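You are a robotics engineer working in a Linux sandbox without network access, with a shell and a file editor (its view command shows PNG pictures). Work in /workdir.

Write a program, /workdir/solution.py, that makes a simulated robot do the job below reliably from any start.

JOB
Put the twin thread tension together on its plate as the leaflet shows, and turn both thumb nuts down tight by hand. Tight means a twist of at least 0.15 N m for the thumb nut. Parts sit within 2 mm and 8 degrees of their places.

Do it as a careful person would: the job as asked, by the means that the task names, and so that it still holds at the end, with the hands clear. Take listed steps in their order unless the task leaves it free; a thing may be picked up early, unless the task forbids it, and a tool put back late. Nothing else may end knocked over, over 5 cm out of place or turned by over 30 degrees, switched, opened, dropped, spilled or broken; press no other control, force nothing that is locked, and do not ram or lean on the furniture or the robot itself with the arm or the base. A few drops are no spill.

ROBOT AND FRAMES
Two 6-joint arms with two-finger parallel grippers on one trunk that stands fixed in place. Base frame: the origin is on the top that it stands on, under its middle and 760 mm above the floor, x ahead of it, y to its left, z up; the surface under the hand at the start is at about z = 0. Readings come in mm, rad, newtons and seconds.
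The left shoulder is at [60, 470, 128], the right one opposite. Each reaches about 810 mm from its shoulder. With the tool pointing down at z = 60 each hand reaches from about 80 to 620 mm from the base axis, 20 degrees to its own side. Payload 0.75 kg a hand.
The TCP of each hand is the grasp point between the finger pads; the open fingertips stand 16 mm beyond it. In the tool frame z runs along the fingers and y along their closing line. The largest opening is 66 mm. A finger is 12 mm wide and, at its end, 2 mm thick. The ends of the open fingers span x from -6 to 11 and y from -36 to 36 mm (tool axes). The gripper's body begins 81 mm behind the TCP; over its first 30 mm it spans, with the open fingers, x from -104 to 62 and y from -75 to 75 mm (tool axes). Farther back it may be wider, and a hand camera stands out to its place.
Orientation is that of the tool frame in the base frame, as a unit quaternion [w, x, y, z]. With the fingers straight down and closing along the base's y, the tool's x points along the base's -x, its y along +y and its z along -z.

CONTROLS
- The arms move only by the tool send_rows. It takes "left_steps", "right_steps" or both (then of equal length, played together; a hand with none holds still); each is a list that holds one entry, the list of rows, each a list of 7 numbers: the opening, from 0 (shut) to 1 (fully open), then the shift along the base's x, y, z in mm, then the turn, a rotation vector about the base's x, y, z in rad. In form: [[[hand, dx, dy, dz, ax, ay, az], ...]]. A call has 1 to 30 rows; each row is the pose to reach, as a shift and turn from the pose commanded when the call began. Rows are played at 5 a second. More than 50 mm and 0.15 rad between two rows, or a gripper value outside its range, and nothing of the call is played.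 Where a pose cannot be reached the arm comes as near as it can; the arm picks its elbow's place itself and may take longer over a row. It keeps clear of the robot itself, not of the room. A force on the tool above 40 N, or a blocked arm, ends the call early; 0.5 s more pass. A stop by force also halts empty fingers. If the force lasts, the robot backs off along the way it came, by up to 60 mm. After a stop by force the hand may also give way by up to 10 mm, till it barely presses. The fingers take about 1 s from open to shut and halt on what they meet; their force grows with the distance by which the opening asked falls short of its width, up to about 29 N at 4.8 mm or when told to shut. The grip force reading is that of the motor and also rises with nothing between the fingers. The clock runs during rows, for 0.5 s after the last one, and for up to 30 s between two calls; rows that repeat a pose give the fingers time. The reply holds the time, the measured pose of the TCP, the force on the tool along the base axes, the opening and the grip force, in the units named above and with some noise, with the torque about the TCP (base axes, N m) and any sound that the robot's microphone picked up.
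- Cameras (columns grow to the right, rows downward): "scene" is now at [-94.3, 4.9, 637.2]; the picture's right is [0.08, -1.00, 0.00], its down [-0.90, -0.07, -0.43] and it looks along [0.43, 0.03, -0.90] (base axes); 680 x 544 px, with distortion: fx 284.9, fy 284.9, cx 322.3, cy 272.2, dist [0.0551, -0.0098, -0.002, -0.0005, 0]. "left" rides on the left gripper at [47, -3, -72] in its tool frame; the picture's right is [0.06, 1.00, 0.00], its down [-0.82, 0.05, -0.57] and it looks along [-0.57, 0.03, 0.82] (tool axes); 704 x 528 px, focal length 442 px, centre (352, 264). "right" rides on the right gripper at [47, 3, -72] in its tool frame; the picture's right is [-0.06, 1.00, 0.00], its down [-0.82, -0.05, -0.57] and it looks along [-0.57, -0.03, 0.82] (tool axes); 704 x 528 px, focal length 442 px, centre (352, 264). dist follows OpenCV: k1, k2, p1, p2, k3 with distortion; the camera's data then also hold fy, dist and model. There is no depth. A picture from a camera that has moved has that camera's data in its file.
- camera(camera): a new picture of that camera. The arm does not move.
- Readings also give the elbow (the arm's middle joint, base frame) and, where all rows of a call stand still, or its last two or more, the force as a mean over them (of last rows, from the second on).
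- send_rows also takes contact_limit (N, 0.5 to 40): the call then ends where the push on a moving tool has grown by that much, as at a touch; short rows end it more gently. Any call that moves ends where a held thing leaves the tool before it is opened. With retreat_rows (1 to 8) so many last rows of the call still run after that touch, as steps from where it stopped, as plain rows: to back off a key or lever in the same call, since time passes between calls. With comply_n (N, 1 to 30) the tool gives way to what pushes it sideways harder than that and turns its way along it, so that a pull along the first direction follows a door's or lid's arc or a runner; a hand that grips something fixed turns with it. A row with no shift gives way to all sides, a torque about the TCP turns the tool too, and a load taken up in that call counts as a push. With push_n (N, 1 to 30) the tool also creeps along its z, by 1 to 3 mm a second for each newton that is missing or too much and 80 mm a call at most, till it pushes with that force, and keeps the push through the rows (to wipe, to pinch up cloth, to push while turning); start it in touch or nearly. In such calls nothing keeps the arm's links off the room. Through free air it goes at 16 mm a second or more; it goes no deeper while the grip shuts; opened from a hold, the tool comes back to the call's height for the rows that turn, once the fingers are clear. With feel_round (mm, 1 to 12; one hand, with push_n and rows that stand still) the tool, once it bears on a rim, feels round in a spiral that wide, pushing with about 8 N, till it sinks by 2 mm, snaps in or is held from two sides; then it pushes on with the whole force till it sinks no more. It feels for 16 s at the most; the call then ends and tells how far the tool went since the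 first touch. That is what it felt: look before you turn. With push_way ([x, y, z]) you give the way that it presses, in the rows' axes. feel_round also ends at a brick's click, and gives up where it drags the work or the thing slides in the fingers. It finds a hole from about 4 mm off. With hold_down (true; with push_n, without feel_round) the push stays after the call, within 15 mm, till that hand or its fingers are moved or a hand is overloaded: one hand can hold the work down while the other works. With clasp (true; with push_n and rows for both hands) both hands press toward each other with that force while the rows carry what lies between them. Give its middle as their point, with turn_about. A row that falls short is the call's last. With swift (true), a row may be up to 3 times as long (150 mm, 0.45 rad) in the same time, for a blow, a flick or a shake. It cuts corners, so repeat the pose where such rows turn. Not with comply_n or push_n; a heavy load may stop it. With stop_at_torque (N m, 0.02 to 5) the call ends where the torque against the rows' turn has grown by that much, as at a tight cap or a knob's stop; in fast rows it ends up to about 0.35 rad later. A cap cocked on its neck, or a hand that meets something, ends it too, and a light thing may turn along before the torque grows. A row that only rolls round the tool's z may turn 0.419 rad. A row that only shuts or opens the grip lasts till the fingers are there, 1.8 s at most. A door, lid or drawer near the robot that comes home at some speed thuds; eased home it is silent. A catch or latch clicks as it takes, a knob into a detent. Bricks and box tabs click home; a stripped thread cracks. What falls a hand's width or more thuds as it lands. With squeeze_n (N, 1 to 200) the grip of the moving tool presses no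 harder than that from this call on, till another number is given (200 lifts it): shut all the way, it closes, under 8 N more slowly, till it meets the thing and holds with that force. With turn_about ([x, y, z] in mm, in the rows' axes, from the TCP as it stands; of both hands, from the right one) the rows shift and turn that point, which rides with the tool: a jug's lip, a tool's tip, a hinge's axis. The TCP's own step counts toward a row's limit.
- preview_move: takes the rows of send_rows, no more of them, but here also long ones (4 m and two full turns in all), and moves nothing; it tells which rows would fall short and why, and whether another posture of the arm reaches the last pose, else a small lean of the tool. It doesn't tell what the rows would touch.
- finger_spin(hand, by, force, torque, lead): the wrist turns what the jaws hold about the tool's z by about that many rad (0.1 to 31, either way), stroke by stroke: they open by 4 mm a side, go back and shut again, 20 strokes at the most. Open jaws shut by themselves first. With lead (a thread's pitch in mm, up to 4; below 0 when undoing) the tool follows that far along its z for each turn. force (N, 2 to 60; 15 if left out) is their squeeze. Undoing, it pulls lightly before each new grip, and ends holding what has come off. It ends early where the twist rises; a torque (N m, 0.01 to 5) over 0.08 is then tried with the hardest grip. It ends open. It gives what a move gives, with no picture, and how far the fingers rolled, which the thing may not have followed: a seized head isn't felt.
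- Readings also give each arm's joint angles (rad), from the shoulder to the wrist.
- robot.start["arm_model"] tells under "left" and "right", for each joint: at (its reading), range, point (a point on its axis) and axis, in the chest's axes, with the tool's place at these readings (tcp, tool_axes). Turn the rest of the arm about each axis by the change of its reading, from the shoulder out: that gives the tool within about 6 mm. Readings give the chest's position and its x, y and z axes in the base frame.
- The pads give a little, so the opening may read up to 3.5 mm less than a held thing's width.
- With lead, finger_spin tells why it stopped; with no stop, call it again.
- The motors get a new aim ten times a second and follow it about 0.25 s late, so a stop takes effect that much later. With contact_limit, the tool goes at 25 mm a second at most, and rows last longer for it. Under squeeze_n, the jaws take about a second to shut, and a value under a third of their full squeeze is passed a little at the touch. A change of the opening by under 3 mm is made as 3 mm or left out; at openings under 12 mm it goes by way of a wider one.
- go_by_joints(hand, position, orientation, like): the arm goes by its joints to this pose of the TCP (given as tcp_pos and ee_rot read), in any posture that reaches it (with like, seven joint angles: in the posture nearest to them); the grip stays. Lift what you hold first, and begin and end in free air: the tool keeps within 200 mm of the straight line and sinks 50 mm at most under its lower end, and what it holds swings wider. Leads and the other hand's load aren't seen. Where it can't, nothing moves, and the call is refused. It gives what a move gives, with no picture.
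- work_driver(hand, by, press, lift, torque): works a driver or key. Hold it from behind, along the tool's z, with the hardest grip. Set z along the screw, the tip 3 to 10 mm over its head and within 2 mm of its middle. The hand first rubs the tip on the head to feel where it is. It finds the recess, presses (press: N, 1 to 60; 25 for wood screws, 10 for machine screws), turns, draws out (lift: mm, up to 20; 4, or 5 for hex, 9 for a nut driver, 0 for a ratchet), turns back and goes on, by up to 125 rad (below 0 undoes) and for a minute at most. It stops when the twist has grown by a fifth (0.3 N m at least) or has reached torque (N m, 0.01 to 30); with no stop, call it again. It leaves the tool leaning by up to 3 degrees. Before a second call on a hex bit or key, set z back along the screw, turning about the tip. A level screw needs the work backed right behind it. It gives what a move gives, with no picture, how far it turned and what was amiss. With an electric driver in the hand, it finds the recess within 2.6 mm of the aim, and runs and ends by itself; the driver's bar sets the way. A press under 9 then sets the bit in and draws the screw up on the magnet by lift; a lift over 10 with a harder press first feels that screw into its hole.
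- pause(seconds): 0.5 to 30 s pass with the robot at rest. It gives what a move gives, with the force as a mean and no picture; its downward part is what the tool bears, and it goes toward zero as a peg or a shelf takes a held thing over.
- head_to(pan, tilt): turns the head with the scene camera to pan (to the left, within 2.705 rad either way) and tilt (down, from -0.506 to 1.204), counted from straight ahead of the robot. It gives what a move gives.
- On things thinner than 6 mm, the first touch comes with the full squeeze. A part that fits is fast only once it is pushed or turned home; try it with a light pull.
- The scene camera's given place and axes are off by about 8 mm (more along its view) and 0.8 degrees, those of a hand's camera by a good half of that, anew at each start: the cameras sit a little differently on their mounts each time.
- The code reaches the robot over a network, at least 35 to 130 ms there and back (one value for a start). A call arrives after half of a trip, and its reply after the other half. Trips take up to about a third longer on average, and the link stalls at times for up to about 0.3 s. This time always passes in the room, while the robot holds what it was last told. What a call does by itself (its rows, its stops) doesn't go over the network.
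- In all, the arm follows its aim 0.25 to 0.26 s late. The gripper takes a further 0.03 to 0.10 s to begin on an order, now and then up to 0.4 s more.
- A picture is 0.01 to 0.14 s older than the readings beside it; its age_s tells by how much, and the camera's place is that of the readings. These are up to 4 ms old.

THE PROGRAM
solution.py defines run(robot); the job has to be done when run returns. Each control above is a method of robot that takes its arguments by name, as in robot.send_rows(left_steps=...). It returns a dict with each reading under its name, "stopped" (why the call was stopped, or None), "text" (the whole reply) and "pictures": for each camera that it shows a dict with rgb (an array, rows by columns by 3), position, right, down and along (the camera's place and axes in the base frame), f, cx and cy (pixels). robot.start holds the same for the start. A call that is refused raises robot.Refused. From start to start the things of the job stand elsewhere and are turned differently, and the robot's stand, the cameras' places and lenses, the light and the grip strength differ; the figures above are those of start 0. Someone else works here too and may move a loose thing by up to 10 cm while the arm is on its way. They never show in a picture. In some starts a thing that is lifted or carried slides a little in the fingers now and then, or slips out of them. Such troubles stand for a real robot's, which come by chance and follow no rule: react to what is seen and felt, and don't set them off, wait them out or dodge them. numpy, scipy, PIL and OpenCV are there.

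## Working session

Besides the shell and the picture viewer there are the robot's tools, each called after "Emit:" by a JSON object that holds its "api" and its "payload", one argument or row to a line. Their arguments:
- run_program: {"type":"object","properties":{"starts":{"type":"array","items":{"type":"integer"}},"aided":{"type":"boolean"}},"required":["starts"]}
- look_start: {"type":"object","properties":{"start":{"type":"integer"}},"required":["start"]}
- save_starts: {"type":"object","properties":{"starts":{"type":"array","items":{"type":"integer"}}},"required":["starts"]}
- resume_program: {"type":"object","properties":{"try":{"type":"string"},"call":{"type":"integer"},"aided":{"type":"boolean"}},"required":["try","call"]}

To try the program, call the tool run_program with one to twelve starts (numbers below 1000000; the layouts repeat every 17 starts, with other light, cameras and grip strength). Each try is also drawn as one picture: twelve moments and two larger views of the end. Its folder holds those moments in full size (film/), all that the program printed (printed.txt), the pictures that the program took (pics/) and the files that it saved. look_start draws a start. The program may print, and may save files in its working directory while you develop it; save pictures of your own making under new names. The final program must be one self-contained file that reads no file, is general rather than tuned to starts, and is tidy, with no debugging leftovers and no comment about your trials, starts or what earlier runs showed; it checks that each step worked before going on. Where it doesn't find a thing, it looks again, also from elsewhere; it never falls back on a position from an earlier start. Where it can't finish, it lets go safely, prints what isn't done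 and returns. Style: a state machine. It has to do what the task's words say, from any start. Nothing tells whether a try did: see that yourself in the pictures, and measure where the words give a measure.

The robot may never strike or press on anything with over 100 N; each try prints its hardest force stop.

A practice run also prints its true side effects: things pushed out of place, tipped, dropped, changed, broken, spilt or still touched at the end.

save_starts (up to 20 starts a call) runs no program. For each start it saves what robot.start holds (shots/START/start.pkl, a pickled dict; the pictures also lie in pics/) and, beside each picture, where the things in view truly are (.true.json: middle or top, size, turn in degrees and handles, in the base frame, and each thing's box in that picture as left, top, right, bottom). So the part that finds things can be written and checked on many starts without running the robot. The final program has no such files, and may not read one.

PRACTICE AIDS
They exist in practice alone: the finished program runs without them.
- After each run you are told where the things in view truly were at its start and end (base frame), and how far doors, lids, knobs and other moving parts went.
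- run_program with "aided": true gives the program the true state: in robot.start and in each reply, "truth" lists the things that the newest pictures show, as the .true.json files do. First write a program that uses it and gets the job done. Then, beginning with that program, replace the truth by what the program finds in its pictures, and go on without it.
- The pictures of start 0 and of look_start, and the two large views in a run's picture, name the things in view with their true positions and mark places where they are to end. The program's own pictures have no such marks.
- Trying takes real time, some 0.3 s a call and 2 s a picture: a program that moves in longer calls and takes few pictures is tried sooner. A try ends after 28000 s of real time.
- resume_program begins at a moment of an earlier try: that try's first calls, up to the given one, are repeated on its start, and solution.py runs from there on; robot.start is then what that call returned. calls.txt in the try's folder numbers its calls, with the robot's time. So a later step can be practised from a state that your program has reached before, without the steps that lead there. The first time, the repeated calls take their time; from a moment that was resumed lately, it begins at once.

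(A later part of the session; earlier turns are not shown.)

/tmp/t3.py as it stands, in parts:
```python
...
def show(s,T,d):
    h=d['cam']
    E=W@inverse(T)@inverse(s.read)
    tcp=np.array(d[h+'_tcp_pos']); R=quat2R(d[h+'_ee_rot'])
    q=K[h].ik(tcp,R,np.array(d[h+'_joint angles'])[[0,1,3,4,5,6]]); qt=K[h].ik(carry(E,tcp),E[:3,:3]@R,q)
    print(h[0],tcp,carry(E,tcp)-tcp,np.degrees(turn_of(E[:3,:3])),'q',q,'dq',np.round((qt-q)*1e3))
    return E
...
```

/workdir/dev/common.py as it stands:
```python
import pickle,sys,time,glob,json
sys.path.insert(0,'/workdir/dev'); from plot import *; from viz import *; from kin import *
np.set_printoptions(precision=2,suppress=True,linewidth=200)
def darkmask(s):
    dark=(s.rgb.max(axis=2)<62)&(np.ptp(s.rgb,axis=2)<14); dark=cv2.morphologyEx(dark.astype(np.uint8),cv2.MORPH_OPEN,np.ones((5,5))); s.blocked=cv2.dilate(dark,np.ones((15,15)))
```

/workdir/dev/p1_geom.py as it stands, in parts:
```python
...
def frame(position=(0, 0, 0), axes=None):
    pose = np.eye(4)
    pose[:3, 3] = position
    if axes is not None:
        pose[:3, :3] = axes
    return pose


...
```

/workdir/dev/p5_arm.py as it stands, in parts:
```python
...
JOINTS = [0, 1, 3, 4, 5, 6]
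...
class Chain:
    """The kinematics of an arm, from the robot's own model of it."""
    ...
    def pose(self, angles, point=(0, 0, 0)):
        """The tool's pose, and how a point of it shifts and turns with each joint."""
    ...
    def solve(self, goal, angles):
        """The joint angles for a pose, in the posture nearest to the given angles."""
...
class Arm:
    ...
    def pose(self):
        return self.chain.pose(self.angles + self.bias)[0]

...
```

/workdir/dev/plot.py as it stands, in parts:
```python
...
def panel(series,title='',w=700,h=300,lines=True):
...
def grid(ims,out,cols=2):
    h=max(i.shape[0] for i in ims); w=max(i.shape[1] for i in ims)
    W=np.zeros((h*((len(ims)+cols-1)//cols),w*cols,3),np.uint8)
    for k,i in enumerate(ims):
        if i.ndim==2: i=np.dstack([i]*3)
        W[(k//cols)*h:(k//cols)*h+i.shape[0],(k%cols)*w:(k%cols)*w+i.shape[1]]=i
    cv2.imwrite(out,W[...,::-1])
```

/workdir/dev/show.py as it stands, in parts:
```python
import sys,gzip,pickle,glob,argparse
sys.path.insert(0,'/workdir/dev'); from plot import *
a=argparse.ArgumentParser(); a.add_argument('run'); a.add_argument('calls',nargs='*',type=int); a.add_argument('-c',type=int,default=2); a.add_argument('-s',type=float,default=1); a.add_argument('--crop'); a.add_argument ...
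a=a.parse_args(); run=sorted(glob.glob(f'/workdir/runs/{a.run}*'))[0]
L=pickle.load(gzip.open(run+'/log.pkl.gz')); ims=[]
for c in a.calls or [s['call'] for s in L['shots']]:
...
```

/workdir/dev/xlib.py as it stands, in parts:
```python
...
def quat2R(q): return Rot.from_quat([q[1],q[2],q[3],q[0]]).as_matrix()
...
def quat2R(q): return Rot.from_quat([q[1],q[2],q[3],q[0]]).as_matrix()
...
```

View /workdir/runs/007_start0/film.png

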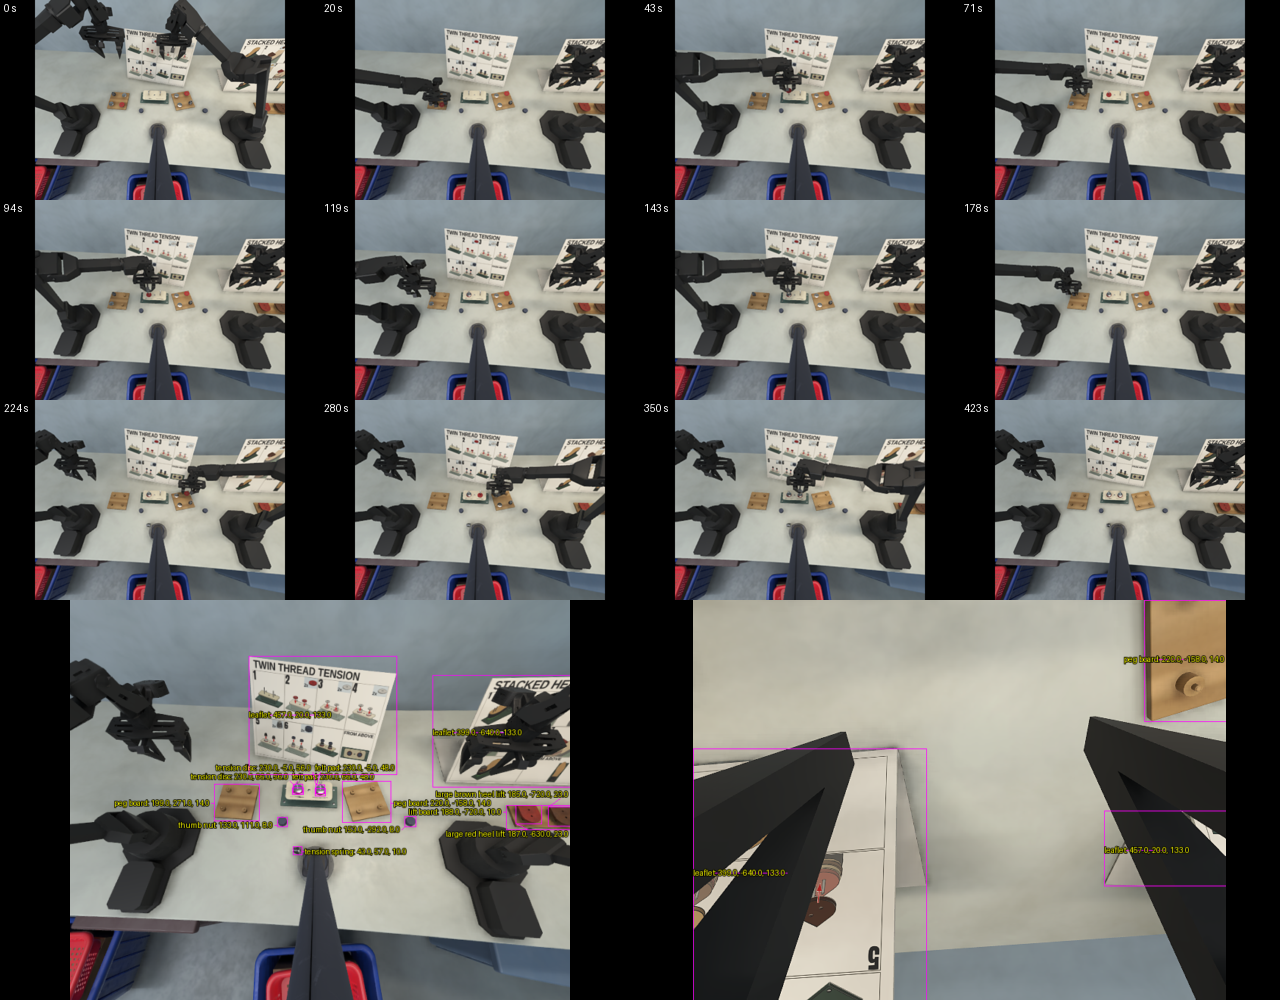

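```bash
cd /workdir; grep -v "joints allow" runs/007_start0/printed.txt | cut -c1-190 | awk '/===== left tension spring/,/===== right felt/' | sed -n 15,100p; grep -E "ENGAGED|SEATED|=====|settled" runs/007_start0/printed.txt | tr '\n' ';'
```

```text
   #128 fit 0.25/16 at [162.16 235.84  24.81] moved [ 2.26 -2.33  0.89] tilt [-0.16  0.18]
[('tension spring', array([35., 35., 22.]))]
   #128 fit 0.85/187 at [197.49 270.37   1.79] moved [ 0.02 -0.04 -0.13] tilt [-0.31  0.05]
bias [ 0.    0.23  0.27 -1.69  1.13  0.  ] [195.63 271.13   0.19] [-0.04 -0.03]
   #129 l n=7 want [-396  223  178   -7 -393 -396] err [-12 -29  11   9  11 -20] mm [-2.5   4.22  4.09] at [234.  307.7  79.8] F [ 0.  -0.6  5.9] w 40.5 0.0
   #130 fit 0.63/40 at [233.6  307.91  15.14] moved [ 0.52  4.45 -7.09] tilt [-0.09 -0.12]
   #131 l n=7 want [  -3  129   72   -9 -194    5] err [-4  3 13  5 -5 -7] mm [-3.29  3.34 -3.51] at [233.7 311.3  28.1] F [-0.2 -0.4  4.8] w 40.5 0.0
   #132 l n=1 want [  4  -3 -13  -5   5   7] err [ 1  4  7 -7  0  7] mm [-1.79  2.86 -2.48] at [235.2 310.8  29.2] F [ 0.   1.2 -7.1] w 40.5 0.1
   #133 l n=1 want [  4   0   0   0 -16   0] err [-1 -2 -1  5 -6  3] mm [ 1.17 -1.69  0.75] at [238.1 306.2  29.9] F [ 0.8  0.9 -3. ] w 40.5 0.1
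   #134 l n=1 want [-2  0  0  0 10  0] err [-1  1 -3  1  2 -6] mm [ 0.53 -0.44  0.47] at [237.5 307.5  30.3] F [-1.8 -0.1 -5.8] w 40.5 0.0
   #135 fit 0.53/34 at [234.25 308.41  16.96] moved [0.65 0.5  1.82] tilt [-0.11 -0.14]
   #136 l n=1 want [-3  0  0  0  3  0] err [ 1  0  0  0 -3  2] mm [ 0.22 -0.52  0.  ] at [237.8 307.9  30.3] F [ 1.  -3.1 -3.8] w 40.5 0.0
   #137 l n=1 want [-1  0  0  0  3  0] err [ 0 -1  1 -2 -4  4] mm [ 0.62 -0.04  0.1 ] at [238.2 308.4  30.4] F [ 5.2 -5.5 -3.6] w 40.5 0.0
   #138 l n=1 want [2 0 0 0 3 0] err [ 2  2 -2 -4  6 -1] mm [-0.29  0.59  0.06] at [237.3 309.   30.5] F [ 0.9  0.8 -6.5] w 40.5 0.2
   #139 l n=1 want [ 1  0  0  0 -3  0] err [ 2 -2  0  2  1  4] mm [-0.57 -0.43  0.47] at [237.  307.9  31. ] F [ 2.2 -1.7 -4.5] w 40.5 0.0
   #140 l n=1 want [-3  0  0  0  0  0] err [ 3  1 -1  0  1 -2] mm [-0.37 -0.68  0.1 ] at [237.2 307.7  31.1] F [ 0.  -1.7 -2.8] w 40.5 0.1
   #141 l n=1 want [-3  0  0  0  1  0] err [-2 -1  1  2 -2 -4] mm [ 0.17 -0.07  0.09] at [237.8 308.3  31.2] F [ 2.1 -3.5 -3.6] w 40.5 0.1
settled True
   #142 l n=0 want [0 0 0 0 0 0] err [-1 -1  0  0  1  4] mm [0.1 0.1 0.2] at [237.9 308.4  31.4] F [ 2.9 -4.3 -0.1] w 23.2 8.7
   #143 fit 0.67/38 at [233.67 308.76  19.5 ] moved [-0.58  0.36  2.54] tilt [-6.79 -1.55]
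grip [ 4.25  0.38 11.84] [ 6.58 -1.53]
   #144 l n=5 want [  0 -53 -31   0  85   0] err [-2  6 -1 -1  5  0] mm [-0.46  1.25 -1.22] at [237.4 309.7  50.1] F [ 1.1 -0.4 -8.5] w 23.2 8.6
   #145 l n=14 want [ 427  489 -909    3  414  414] err [-5  9 -2 -1 -2  4] mm [ 2.49  0.19 -3.52] at [235.9  67.8 121.7] F [-4.8 11.5 -2.9] w 23.2 8.1
   #146 fit 0.70/40 at [231.57  68.29 110.24] moved [-0.08  0.12  0.33] tilt [-7.   -2.36]
grip [ 4.33  0.5  11.5 ] [ 7.08 -1.99]
   #146 fit 0.83/189 at [226.59  33.02  -1.4 ] moved [-1.21  1.09 -1.44] tilt [ 0.44 -0.09]
OFFSET [ 2.98 -0.45 23.22]
   #147 l n=2 want [ -58   24   24  138  -21 -105] err [ 5  8  4 -7 -1  6] mm [-1.24  0.82 -4.53] at [233.1  69.6 101.4] F [ 0.2 -1.1  3.5] w 23.2 8.3
   #148 l n=1 want [  0 -10   0   0   0   0] err [-2 10  4  4 -5 -6] mm [-0.05  0.34 -5.29] at [233.1  69.7 100.6] F [ 2.2 -6.  -0.3] w 23.2 8.1
   #149 l n=1 want [  0 -12   0   0   0   0] err [-1 12  0  0  1  0] mm [ 0.06  0.37 -5.09] at [233.3  69.8 100.8] F [  6.3 -12.3  -1.1] w 23.2 8.0
   #150 l n=1 want [  0 -12   0   0   0   0] err [1 2 1 0 0 1] mm [-0.41  0.03 -1.14] at [233.   69.5 104.8] F [ 4.  -9.6 -2.1] w 23.2 7.9
settled True
   #151 fit 0.72/41 at [227.28  69.59  93.9 ] moved [ 0.01 -0.09 -0.02] tilt [0.2  0.28]
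grip [ 4.32  0.4  11.53] [ 7.15 -1.55]
   #151 fit 0.97/197 at [226.68  32.43  -0.92] moved [ 0.1  -0.59  0.48] tilt [0.13 0.27]
OFFSET [-0.72  0.71  6.59]
   #152 l n=1 want [0 9 0 0 0 0] err [-1 -9  2  1 -5 -2] mm [ 0.48 -0.31  3.1 ] at [233.4  69.4 103.8] F [ 2.5 -4.9  3.5] w 23.2 8.3
   #153 l n=1 want [0 7 0 0 0 0] err [ 1 -7  1 -1  1 -1] mm [-0.21  0.24  2.81] at [233.1  69.8 103.5] F [ 1.1 -2.1  3.2] w 23.2 8.6
   #154 l n=1 want [0 6 0 0 0 0] err [ 1 -4 -1 -2  1  4] mm [-0.11 -0.14  1.74] at [232.9  69.8 102.4] F [-1.6  2.5  1.7] w 23.2 8.2
   #155 l n=1 want [ 0  0  0  0 -6  0] err [ 0  4  1  0 -3  4] mm [ 0.21 -0.35 -2.08] at [233.9  68.5 100.3] F [-1.2  4.1  2.3] w 23.2 8.0
settled True
   #156 fit 0.70/40 at [228.18  68.47  89.35] moved [ 0.02 -0.01 -0.04] tilt [0.12 0.29]
grip [ 4.3   0.39 11.56] [ 7.12 -1.52]
   #156 fit 0.98/183 at [226.76  32.46  -1.37] moved [ 0.08  0.03 -0.45] tilt [0.13 0.23]
OFFSET [ 0.16 -0.34  2.47]
settled True
   #157 fit 0.74/42 at [228.18  68.47  89.37] moved [-0.   -0.    0.02] tilt [0.1  0.28]
grip [ 4.31  0.39 11.54] [ 7.13 -1.53]
   #157 fit 0.97/182 at [226.76  32.47  -1.34] moved [-0.    0.01  0.03] tilt [0.13 0.22]
OFFSET [ 0.16 -0.34  2.46]
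   #158 l n=1 want [ 0 19  0  0  0  0] err [-2 -8  2  6 -5 -4] mm [ 0.42 -0.91  3.12] at [234.   68.1  94.9] F [-1.8  2.1  6.4] w 23.2 8.3
   #159 fit 0.38/21 at [227.56  68.45  83.88] moved [-0.66  0.3  -0.16] tilt [3.12 1.25]
grip [ 4.94  0.7  11.78] [ 4.59 -0.35]
   #159 fit 0.98/174 at [226.79  32.27  -1.27] moved [ 0.03 -0.2   0.07] tilt [0.14 0.35]
ENGAGED [-0.47 -0.33 -3.03]
   #160 l n=6 want [ -1  25  37   3 -61 -10] err [-1 -1  4  4  3 -2] mm [-1.39  1.45 -0.65] at [233.1  69.7  72.7] F [ 1.9 -3.9 16.8] w 18.4 8.4
   #161 fit 0.41/20 at [226.96  68.41  61.92] moved [ 0.44 -1.71  0.21] tilt [1.74 2.61]
grip [ 4.55 -1.02 11.55] [6.35 1.23]
   #162 l n=0 want [0 0 0 0 0 0] err [  0   9   5  -1 -15  -2] mm [ 0.55 -0.58 -5.39] at [233.6  69.2  67.3] F [-0.5 -0.4  3.1] w 36.2 0.1
   #163 l n=6 want [   0  -67 -124   -7  189   28] err [-2 21  9 -6 -5 -2] mm [  1.12   2.09 -11.98] at [234.7  71.3 120.3] F [-0.4 -0.6 -6.6] w 36.2 0.0
   #164 fit 0.91/230 at [226.6   32.22  -1.18] moved [-0.19 -0.05  0.09] tilt [0.2  0.35]
   #164 fit 0.38/21 at [224.19  67.86  57.3 ] moved [-3.74 -0.69  0.91] tilt [0.4  0.33]
SEATED [-3.72 -0.82  0.89]
   #165 l n=13 want [-540 -905  706 -127  127 -519] err [-16  -7 -30  15  29 -19] mm [-0.21  0.14 10.27] at [219.8 370.1 210.3] F [ 7.  -6.1  3.9] w 65.9 0.0
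   #166 r n=15 want [  736  1059 -1094    -3    44   734] err [  5 -23  40  -6 -17   5] mm [-2.74 -4.91 -1.  ] at [192.8  -4.5 174. ] F [ -4.3 -16.   -6.7] w 65.9 0.0
   #167 fit 0.91/344 at [228.16  21.14   0.79] moved [ 8.16 -0.86  0.79] tilt [1.54 1.21]
bias [ 0.    0.25 -0.01 -1.12 -1.77  0.  ] [238.13  29.76   0.38] [0.05 0.04]
===== right felt pad
===== left felt pad;settled True;settled True;settled True;settled True;ENGAGED [-0.41  1.46 -0.58];SEATED [ 0.55  0.52 -0.56];===== left tension disc;settled True;settled True;settled True;settled True;ENGAGED [ 1.58  0.1  -4.81];SEATED [-0.12 -0.06  1.17];===== left tension disc;settled True;settled True;settled True;settled True;ENGAGED [-0.04  1.03 -4.87];SEATED [-1.59  0.01  3.82];===== left tension spring;settled True;settled True;settled True;settled True;ENGAGED [-0.47 -0.33 -3.03];SEATED [-3.72 -0.82  0.89];===== right felt pad;settled True;settled True;settled True;settled True;ENGAGED [0.96 1.83 1.  ];SEATED [ 0.11 -0.35 -0.35];===== right tension disc;settled True;settled True;settled True;settled True;ENGAGED [-0.75 -1.04 -2.37];SEATED [-0.4   0.29  3.48];===== right tension disc;settled True;settled True;settled True;settled True;ENGAGED [-0.32 -0.02  1.9 ];SEATED [-1.21  0.27  3.  ];===== right tension spring;settled True;settled True;settled False;settled True;ENGAGED [-0.16  0.01 -0.66];SEATED [ 1.32 -0.74  0.35];
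```

```bash
cd /workdir; python dev/show.py 007 130 135 143 146 156 159 161 164 323 -c 3 -s 1.5 --crop 200,60,520,330 --raw
```

```text
Traceback (most recent call last):
  File "/workdir/dev/show.py", line 7, in <module>
    im=cv2.imread(glob.glob(f'{run}/pics/{c:03d}_*.png')[0])[...,::-1]; s=a.s
                  ~~~~~~~~~~~~~~~~~~~~~~~~~~~~~~~~~~~~~~^^^
IndexError: list index out of range
```

View /tmp/a.png

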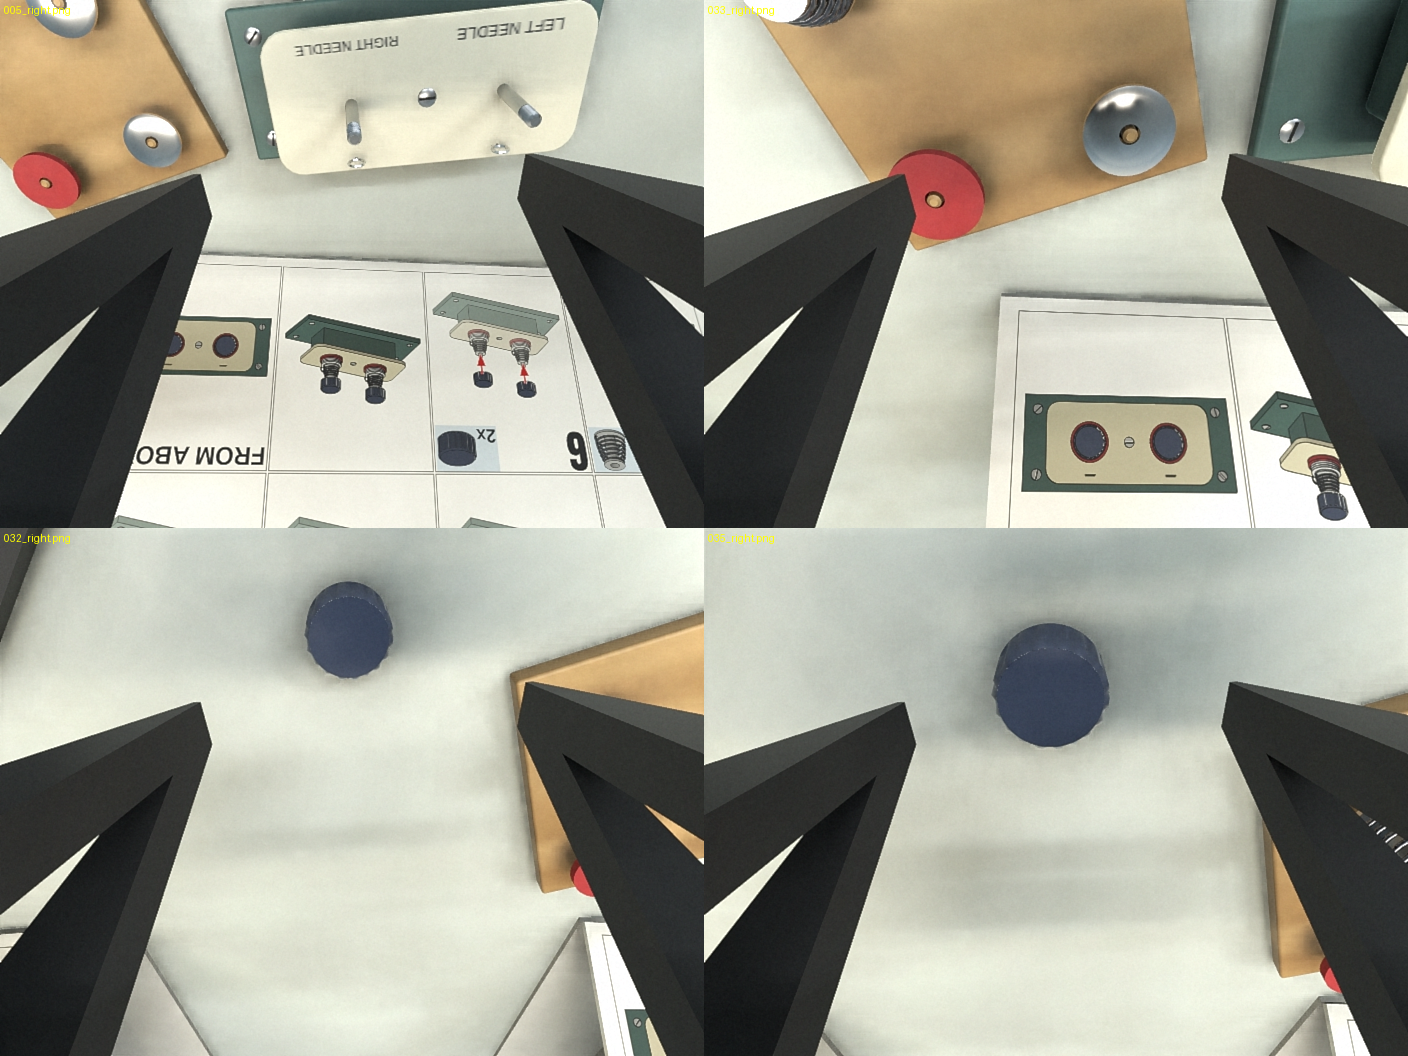

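```bash
cd /workdir; ls runs/007_start0 ; ls runs/007_start0/pics | grep png | tr '\n' ' '; head -12 runs/007_start0/calls.txt; df -h /workdir | tail -1
```

```text
calls.txt
film
film.png
log.pkl.gz
pics
printed.txt
solution.py
000_left.png 000_right.png 000_scene.png 002_left.png 005_right.png 006_scene.png 008_left.png 011_left.png 013_left.png 017_left.png 023_left.png 027_left.png 036_left.png 041_left.png 042_left.png 044_left.png 047_left.png 050_left.png 053_left.png 055_left.png 060_left.png 062_left.png 066_left.png 073_left.png 082_left.png 101_left.png 103_left.png 106_left.png 109_left.png 112_left.png 114_left.png 117_left.png 123_left.png 127_left.png 133_left.png 141_left.png 142_left.png 144_left.png 146_left.png 150_left.png 152_left.png 154_left.png 160_left.png 169_left.png 173_left.png 178_left.png 184_left.png 185_left.png 187_left.png 189_left.png 192_left.png 196_right.png 198_right.png 200_right.png 204_right.png 208_right.png 212_right.png 214_right.png 226_right.png 227_right.png 229_right.png 231_right.png 234_right.png 237_right.png 239_right.png 244_right.png 249_right.png 252_right.png 259_right.png 270_right.png 272_right.png 274_right.png 276_right.png 280_right.png 282_right.png 284_right.png 287_right.png 293_right.png 296_right.png 303_right.png 314_right.png 315_right.png 317_right.png 319_right.png 322_right.png 324_right.png 327_right.png 331_right.png 334_right.png 337_right.png 339_right.png 357_right.png 359_right.png 361_right.png 364_right.png 367_right.png 1 2.6 s send_rows
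2 2.8 s camera
3 6.8 s send_rows
4 6.9 s camera
5 7.1 s camera
6 11.3 s send_rows
7 11.4 s camera
8 14.5 s send_rows
9 14.7 s camera
10 17.2 s send_rows
11 17.4 s camera
12 19.0 s send_rows
/dev/vda        252G  2.1G   80G   3% /
```

```bash
cd /workdir; cat > dev/runs.py <<'EOF'
import glob,gzip,pickle,cv2,json,re,numpy as np
def find_run(r):
    g=sorted(glob.glob(f'/workdir/runs/{r}')) or sorted(glob.glob(f'/workdir/runs/{r}*')); return g[0]
def load_run(r):
    run=find_run(r); L=pickle.load(gzip.open(run+'/log.pkl.gz'))
    files=sorted([f for f in glob.glob(run+'/pics/*.png') if not f.split('/')[-1].startswith('000') and 'scene' not in f],key=lambda f:int(f.split('/')[-1].split('_')[0]))
    files=files[len(files)-len(L['shots']):]
    L['file']={s['call']:f for s,f in zip(L['shots'],files)}; L['shot']={s['call']:s for s in L['shots']}; L['run']=run
    return L
def image(L,c): return np.ascontiguousarray(cv2.imread(L['file'][c])[...,::-1])
def picture(L,c):
    r=L['shot'][c]['read']
    return dict(rgb=image(L,c),f=442.4,cx=352,cy=264,position=r[:3,3],right=r[:3,0],down=r[:3,1],along=r[:3,2])
EOF
python - <<'EOF'
p='/workdir/dev/show.py'; s=open(p).read()
s=s.replace("from plot import *","from plot import *; from runs import *")
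s=s.replace("run=sorted(glob.glob(f'/workdir/runs/{a.run}*'))[0]","pass").replace("L=pickle.load(gzip.open(run+'/log.pkl.gz'))","L=load_run(a.run)")
s=s.replace("im=cv2.imread(glob.glob(f'{run}/pics/{c:03d}_*.png')[0])[...,::-1]","im=image(L,c)")
open(p,'w').write(s)
EOF
echo "from runs import *" >> dev/common.py; cat runs/007_start0/pics/008_left.json
python dev/show.py 007 130 135 143 146 156 159 161 164 323 -c 3 -s 1.5 --crop 200,60,520,330 --raw
```

```text
{"position": [144.8, 42.2, 244.2], "right": [-0.0585, 0.9983, 0.0014], "down": [0.814, 0.0469, 0.5791], "along": [0.578, 0.035, -0.8153], "f": 442.4, "cx": 352.0, "cy": 264.0, "age_s": 0.04}
```

View /tmp/a.png

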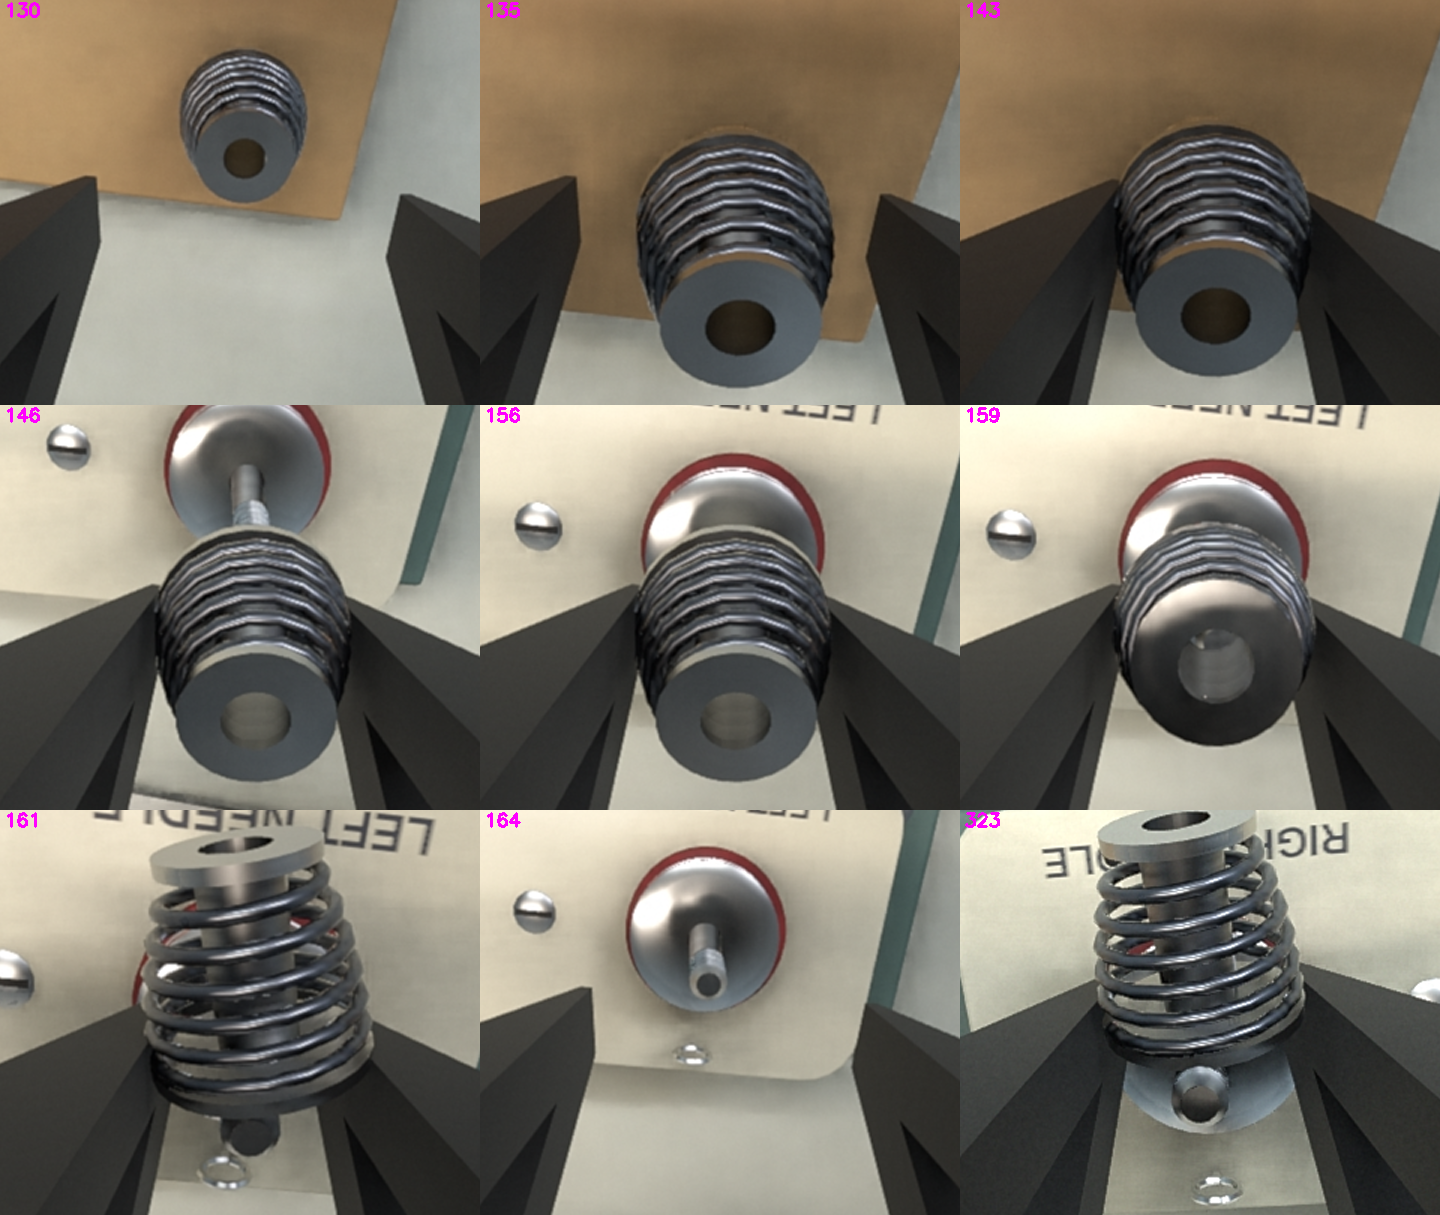

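```bash
cd /workdir; grep -v "joints allow" runs/007_start0/printed.txt | cut -c1-190 | grep -E "fit 0.[3-8]|ENGAGED|SEATED" | awk -F'[# ]+' '$2>60 && $2<128' | grep -v "#8[0-9] fit 0.[34]" | head -40;  python dev/show.py 007 50 55 61 68 -c 4 -s 1.5 --crop 220,60,500,330 --raw -o /tmp/b.png; python - <<'EOF'
import sys; sys.path.insert(0,'dev')
from runs import *
L=load_run('007'); print([s['call'] for s in L['shots']])
EOF
```

```text
   #68 fit 0.72/36 at [225.78  67.82  91.12] moved [-0.88 -0.11  0.79] tilt [-0.93 -0.5 ]
   #86 fit 0.88/43 at [228.43  67.64  84.51] moved [ 0.19  0.22 -1.16] tilt [18.02 -1.93]
   #88 fit 0.83/40 at [226.18  68.27  55.8 ] moved [-1.14 -0.26  2.33] tilt [13.91 -1.42]
   #91 fit 0.79/214 at [223.87  31.25  -0.13] moved [-0.89 -0.02 -1.24] tilt [0.96 0.21]
   #91 fit 0.84/54 at [225.58  67.37  50.68] moved [-0.1  -0.05  1.17] tilt [0.82 0.23]
   #93 fit 0.34/22 at [236.95 297.27  23.95] moved [ 1.45 -5.16 -0.3 ] tilt [-0.26  0.04]
   #93 fit 0.34/22 at [237.37 303.44  25.41] moved [1.88 1.   1.16] tilt [-0.25  0.05]
   #93 fit 0.31/20 at [230.7  231.85  24.52] moved [ 0.15 -0.77  0.23] tilt [-0.27  0.05]
   #93 fit 0.39/25 at [162.84 308.83  23.33] moved [-2.84  1.45 -0.59] tilt [-0.27  0.07]
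   #106 fit 0.87/181 at [224.86  32.45  -0.75] moved [-3.16  0.21 -0.79] tilt [ 0.7  -0.08]
   #123 fit 0.78/38 at [226.22  68.81  59.25] moved [-0.31 -0.09  1.36] tilt [-1.4   2.16]
   #126 fit 0.81/214 at [224.51  32.02  -0.69] moved [-0.3  -0.03  0.14] tilt [ 0.75 -0.01]
   #126 fit 0.67/43 at [224.76  68.05  56.94] moved [-1.53  0.06  3.85] tilt [ 0.56 -0.09]
[2, 4, 7, 9, 11, 14, 19, 22, 30, 34, 35, 37, 39, 42, 44, 46, 50, 52, 55, 61, 68, 84, 86, 88, 91, 93, 95, 98, 103, 106, 111, 118, 119, 121, 123, 126, 128, 130, 135, 143, 146, 151, 156, 157, 159, 161, 164, 167, 169, 171, 174, 178, 181, 183, 194, 195, 197, 199, 202, 204, 206, 211, 215, 218, 225, 235, 237, 239, 241, 244, 246, 248, 251, 256, 259, 266, 276, 277, 279, 281, 284, 286, 288, 292, 295, 298, 300, 317, 319, 321, 323, 326]
```

```bash
cd /workdir; python dev/show.py 007 50 55 61 68 84 86 88 91 119 121 123 126 -c 4 -s 1.5 --crop 240,50,480,280; grep -v "joints allow" runs/007_start0/printed.txt | cut -c1-190 | awk '/#68 fit 0.97/,/#92 /'
```

```text
   #68 fit 0.97/153 at [224.4   31.81  -0.18] moved [-0.02  0.11  0.07] tilt [ 0.86 -0.06]
OFFSET [-1.02  0.09  2.87]
   #69 l n=1 want [-18   6  -7  33   7 -32] err [ 2 -4  1  1  0  0] mm [-0.91 -0.43  1.71] at [230.8  67.4 106.7] F [-5.1 11.6 -2.8] w 29.4 8.5
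   #70 l n=1 want [-2  0  0  0  0  0] err [ 0  3 -3  0  0 -1] mm [ 0.57 -0.79 -0.5 ] at [232.3  67.1 106.2] F [-4.4 11.4 -2.4] w 29.4 8.6
   #71 l n=1 want [0 0 0 0 4 0] err [-1  0 -1  0 -4  0] mm [ 0.65 -0.83 -0.01] at [232.4  67.  106.2] F [-3.1  3.7  0.4] w 29.4 8.5
   #72 l n=1 want [1 0 0 0 5 0] err [ 0 -1  2  0 -6  0] mm [ 0.34 -0.62 -0.11] at [232.1  67.2 106.1] F [0.2 2.  1.5] w 29.4 8.3
   #73 l n=1 want [0 0 0 0 4 0] err [-1  1 -5  2 15 -5] mm [-0.73  1.37  0.97] at [231.   69.3 107.1] F [-4.9  9.5 -2. ] w 29.4 8.1
   #74 l n=1 want [ 0  0  0  0 -8  0] err [ 1  3 -4 -3 10  1] mm [-0.16  0.9  -0.16] at [231.6  68.8 106.9] F [-5.1 10.7 -0.5] w 29.4 8.0
   #75 l n=1 want [ 1  0  0  0 -5  0] err [ 1  0  0  0 -9  2] mm [ 0.24 -1.73  0.04] at [232.   66.  106.9] F [-0.4  1.5  1.8] w 29.4 8.3
   #76 l n=1 want [-1  0  0  0  9  0] err [0 0 0 0 5 1] mm [-0.44  0.77 -0.14] at [231.3  68.6 106.8] F [-4.9 10.  -2.5] w 29.4 8.5
   #77 l n=1 want [ 0  0  0  0 -4  0] err [ 0 -1  1  2 -9 -1] mm [ 0.43 -1.24  0.04] at [232.2  66.5 106.8] F [-1.3  2.6  1.5] w 29.4 8.3
   #78 l n=1 want [0 0 0 0 7 0] err [ 0  0  0  1 -4 -1] mm [ 0.21 -0.86 -0.1 ] at [232.   67.  106.7] F [-2.7  5.  -1.2] w 29.4 8.0
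   #79 l n=1 want [0 0 0 0 4 0] err [ 0  0  0 -1  6  0] mm [-0.29  1.14 -0.05] at [231.5  69.  106.7] F [-4.8 10.1 -2. ] w 29.4 8.7
   #80 l n=1 want [ 1  0  0  0 -6  0] err [ 1  1 -2 -2 -3  1] mm [ 0.61 -0.95 -0.03] at [232.4  66.9 106.6] F [0.9 1.4 2.4] w 29.4 8.5
   #81 l n=1 want [0 0 0 0 5 0] err [ 1  1 -1  1  2  2] mm [-0.75 -0.21 -0.08] at [231.   67.6 106.6] F [-0.1  2.   0.1] w 29.4 8.6
   #82 l n=1 want [-2  0  0  0 -1  0] err [ 1  0  1  2  1 -1] mm [-0.88 -0.02 -0.1 ] at [230.9  67.8 106.5] F [-2.5  3.7 -0.4] w 29.4 8.0
   #83 l n=1 want [-2  0  0  0 -2  0] err [ 1  0  1 -2  0 -1] mm [-0.11  0.27 -0.09] at [231.7  68.1 106.4] F [-2.7  5.1  0.3] w 29.4 8.7
settled True
   #84 fit 0.98/49 at [227.6   68.11  91.23] moved [ 0.9   0.11 -0.9 ] tilt [ 2.99 -0.13]
grip [ 3.38  0.06 15.31] [-0.36 -0.16]
   #84 fit 0.96/152 at [224.35  31.44  -0.24] moved [-0.05 -0.37 -0.06] tilt [0.79 0.1 ]
OFFSET [0.93 0.55 3.17]
   #85 l n=1 want [ 0 21  0  0  0  0] err [ 0 -8  0 -1 -6 -1] mm [ 0.91 -1.28  3.63] at [232.4  67.3 100.8] F [-1.5  2.4  7.6] w 29.4 8.4
   #86 fit 0.88/43 at [228.43  67.64  84.51] moved [ 0.19  0.22 -1.16] tilt [18.02 -1.93]
grip [ 3.14  0.26 16.46] [-15.39  -1.62]
   #86 fit 0.96/138 at [224.76  31.27   1.1 ] moved [ 0.41 -0.18  1.34] tilt [0.73 0.22]
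ENGAGED [ 1.58  0.1  -4.81]
   #87 l n=7 want [  4  30  52   1 -82   0] err [-2  7  0 -1  0  4] mm [ 0.86  0.95 -3.28] at [231.3  68.1  69.7] F [ 2.2 -2.7  4.4] w 29.2 8.4
   #88 fit 0.83/40 at [226.18  68.27  55.8 ] moved [-1.14 -0.26  2.33] tilt [13.91 -1.42]
grip [ 4.4   0.04 14.19] [-11.08  -0.75]
   #89 l n=0 want [0 0 0 0 0 0] err [ 1  0  5  1 -2  0] mm [-1.    0.7  -1.29] at [230.3  68.8  68.5] F [ 0.6 -1.6  3.6] w 42.1 0.0
   #90 l n=6 want [   0  -66 -126   -2  191    9] err [-1 24  2  2 -2  4] mm [ -0.04  -0.04 -10.8 ] at [230.2  68.7 122.7] F [ 1.2 -0.6 -6.7] w 42.1 0.0
   #91 fit 0.79/214 at [223.87  31.25  -0.13] moved [-0.89 -0.02 -1.24] tilt [0.96 0.21]
   #91 fit 0.84/54 at [225.58  67.37  50.68] moved [-0.1  -0.05  1.17] tilt [0.82 0.23]
SEATED [-0.12 -0.06  1.17]
===== left tension disc
   #92 l n=9 want [   6 -785  735  -31   -6    4] err [  5 -12 -22  -2  25   7] mm [-0.67 -0.24  9.07] at [147.3 269.5 179.1] F [ 4.  -9.1  1.8] w 65.9 0.1
```

View /tmp/a.png

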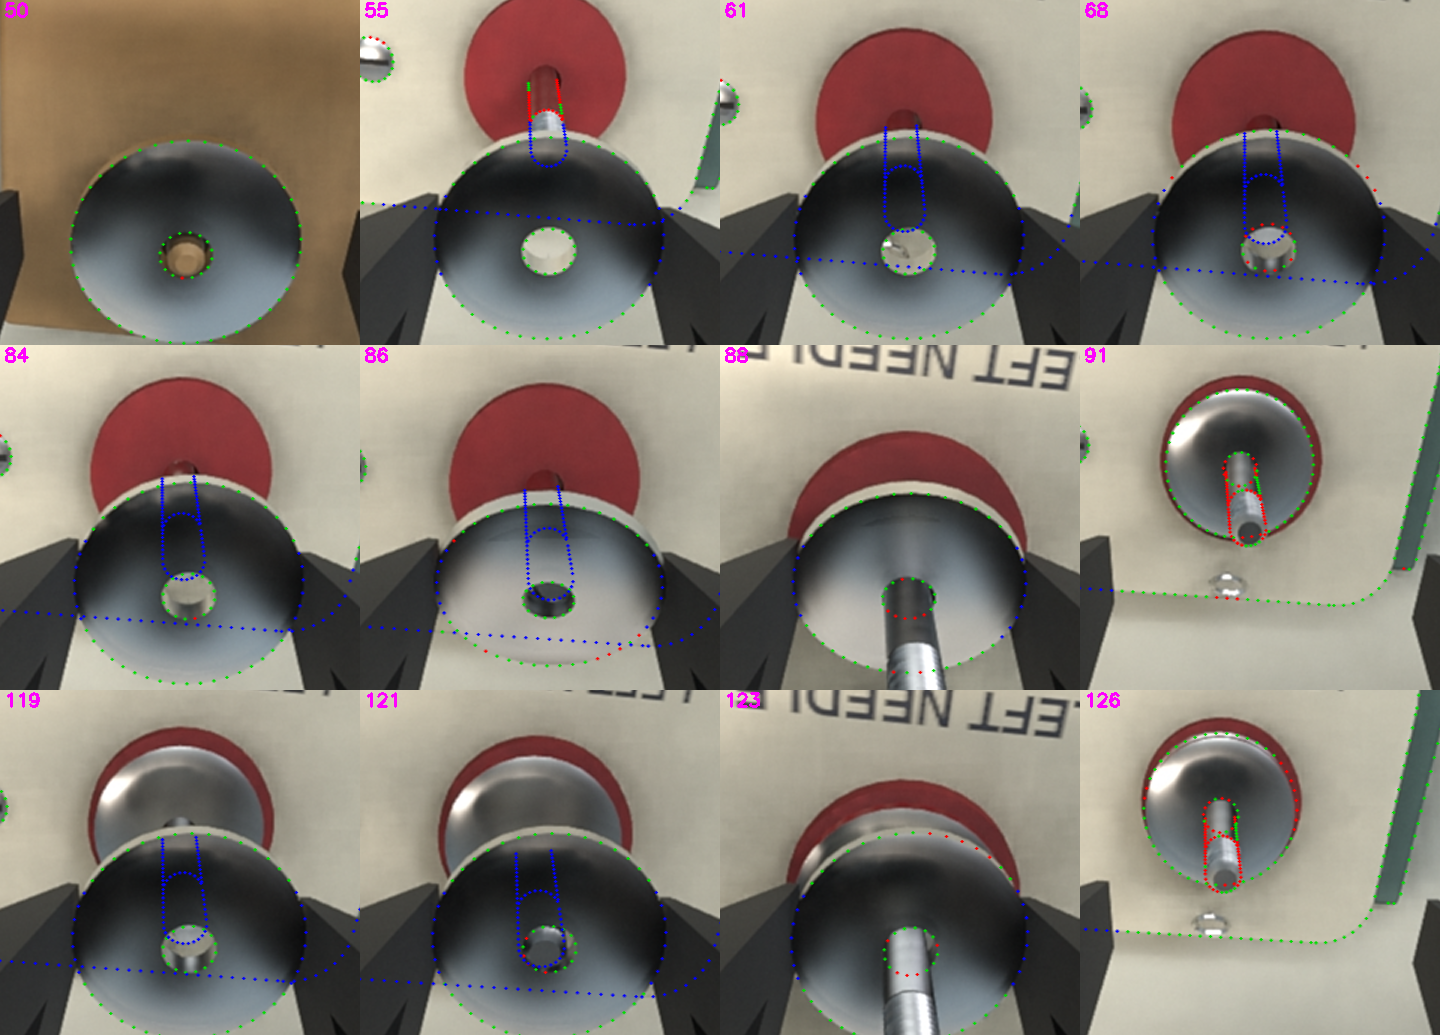

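```bash
cd /workdir; cat > /tmp/t11.py <<'EOF'
exec(open('dev/common.py').read())
for f in ('p1_geom','p2_edges','p3_models','p5_arm'): exec(open(f'dev/{f}.py').read())
L=pickle.load(open('runs/005_start0/log.pkl','rb'))
M=L['moves']; print(len(M), set(m['tag'] for m in M), set(m['hand'] for m in M))
ims=[]
for h in set(m['hand'] for m in M):
    ch=Chain(L['model'][h],np.array([0,0,128.]))
    S=[];T=[];Q=[]
    for m in M:
        if m['hand']!=h: continue
        q=ch.solve(frame(m[h+'_tcp_pos'],quat2R(m[h+'_ee_rot'])),np.array(m[h+'_joint angles'])[JOINTS])
        a=ch.solve(frame(*m['cmd']),q)
        J=ch.pose(q)[1]; w=np.r_[np.array(m[h+'_wrist_force'])/1000,m[h+'_wrist_torque']]
        S.append((a-q)*1000); T.append(J.T@w); Q.append(q)
    S=np.array(S);T=np.array(T)
    for j in range(6):
        k=np.polyfit(T[:,j],S[:,j],1); r=S[:,j]-np.polyval(k,T[:,j])
        print(h,j,'mrad/Nm',k,'res',r.std(),'sd',S[:,j].std())
        ims.append(panel([(S[:,j],T[:,j])],f'{h} j{j} torque vs slack',460,300,False))
grid(ims[:6],'/tmp/a.png',3)
EOF
python /tmp/t11.py
```

```text
393 {'', 'ramp1', 'ramp2', 'pause', 'ramp0', 'ramp4', 'ramp3', 'ramp5'} {'left', 'right'}
left 0 mrad/Nm [2.28 0.17] res 0.0 sd 0.0
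left 1 mrad/Nm [-480.24   -4.09] res 0.0 sd 0.0
left 2 mrad/Nm [-2.69  7.37] res 0.0 sd 0.0
left 3 mrad/Nm [-3.95 -0.7 ] res 0.0 sd 0.0
left 4 mrad/Nm [ 5.09 -6.82] res 0.0 sd 0.0
left 5 mrad/Nm [23.43  1.15] res 0.0 sd 0.0
right 0 mrad/Nm [-1.26  1.24] res 1.4645269945651826 sd 1.504673165178234
right 1 mrad/Nm [-0.85  8.37] res 7.333096308204477 sd 7.378058429877947
right 2 mrad/Nm [ -0.5  -18.54] res 3.0694209488431516 sd 3.2279082363176546
right 3 mrad/Nm [-4.27 -6.07] res 2.193351583688601 sd 2.2531861038491368
right 4 mrad/Nm [-0.86  5.96] res 3.3576831952841815 sd 3.512655260648921
right 5 mrad/Nm [-16.77   0.48] res 2.905857926821421 sd 2.9409677313861833/tmp/t11.py:17: RankWarning: Polyfit may be poorly conditioned
  k=np.polyfit(T[:,j],S[:,j],1); r=S[:,j]-np.polyval(k,T[:,j])
/tmp/t11.py:17: RankWarning: Polyfit may be poorly conditioned
  k=np.polyfit(T[:,j],S[:,j],1); r=S[:,j]-np.polyval(k,T[:,j])
/tmp/t11.py:17: RankWarning: Polyfit may be poorly conditioned
  k=np.polyfit(T[:,j],S[:,j],1); r=S[:,j]-np.polyval(k,T[:,j])
/tmp/t11.py:17: RankWarning: Polyfit may be poorly conditioned
  k=np.polyfit(T[:,j],S[:,j],1); r=S[:,j]-np.polyval(k,T[:,j])
/tmp/t11.py:17: RankWarning: Polyfit may be poorly conditioned
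  k=np.polyfit(T[:,j],S[:,j],1); r=S[:,j]-np.polyval(k,T[:,j])
/tmp/t11.py:17: RankWarning: Polyfit may be poorly conditioned
  k=np.polyfit(T[:,j],S[:,j],1); r=S[:,j]-np.polyval(k,T[:,j])
```

View /tmp/a.png

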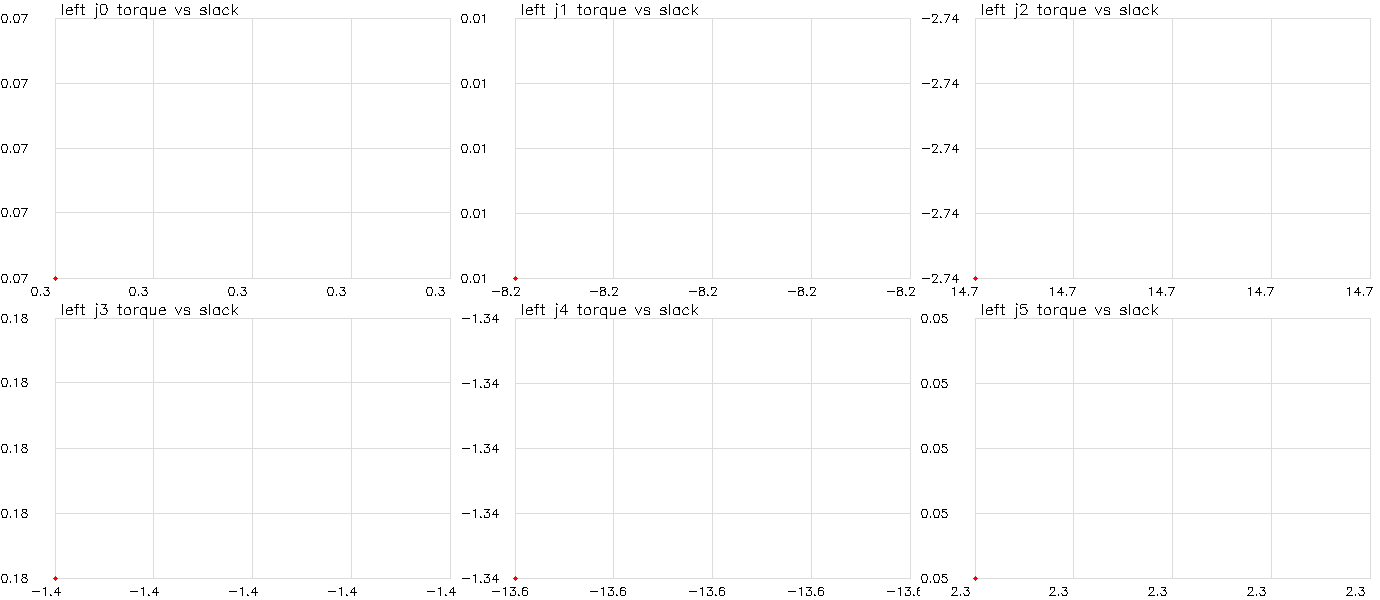

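```bash
cd /workdir; sed -i "s/for h in set(m\['hand'\] for m in M):/for h in ['right']:/; s/ims.append(panel.*/ims.append(panel([(np.arange(len(S)),S[:,j]-np.median(S[:,j])),(np.arange(len(S)),-T[:,j]*[5,5,5,8,8,20][j])],f'j{j} slack red, -torque green',1400,220))/; s/'\/tmp\/a.png',3/'\/tmp\/a.png',1/" /tmp/t11.py; python /tmp/t11.py
```

```text
393 {'', 'ramp2', 'ramp0', 'ramp5', 'ramp4', 'ramp1', 'pause', 'ramp3'} {'left', 'right'}
right 0 mrad/Nm [-1.26  1.24] res 1.4645269945651826 sd 1.504673165178234
right 1 mrad/Nm [-0.85  8.37] res 7.333096308204477 sd 7.378058429877947
right 2 mrad/Nm [ -0.5  -18.54] res 3.0694209488431516 sd 3.2279082363176546
right 3 mrad/Nm [-4.27 -6.07] res 2.193351583688601 sd 2.2531861038491368
right 4 mrad/Nm [-0.86  5.96] res 3.3576831952841815 sd 3.512655260648921
right 5 mrad/Nm [-16.77   0.48] res 2.905857926821421 sd 2.9409677313861833
```

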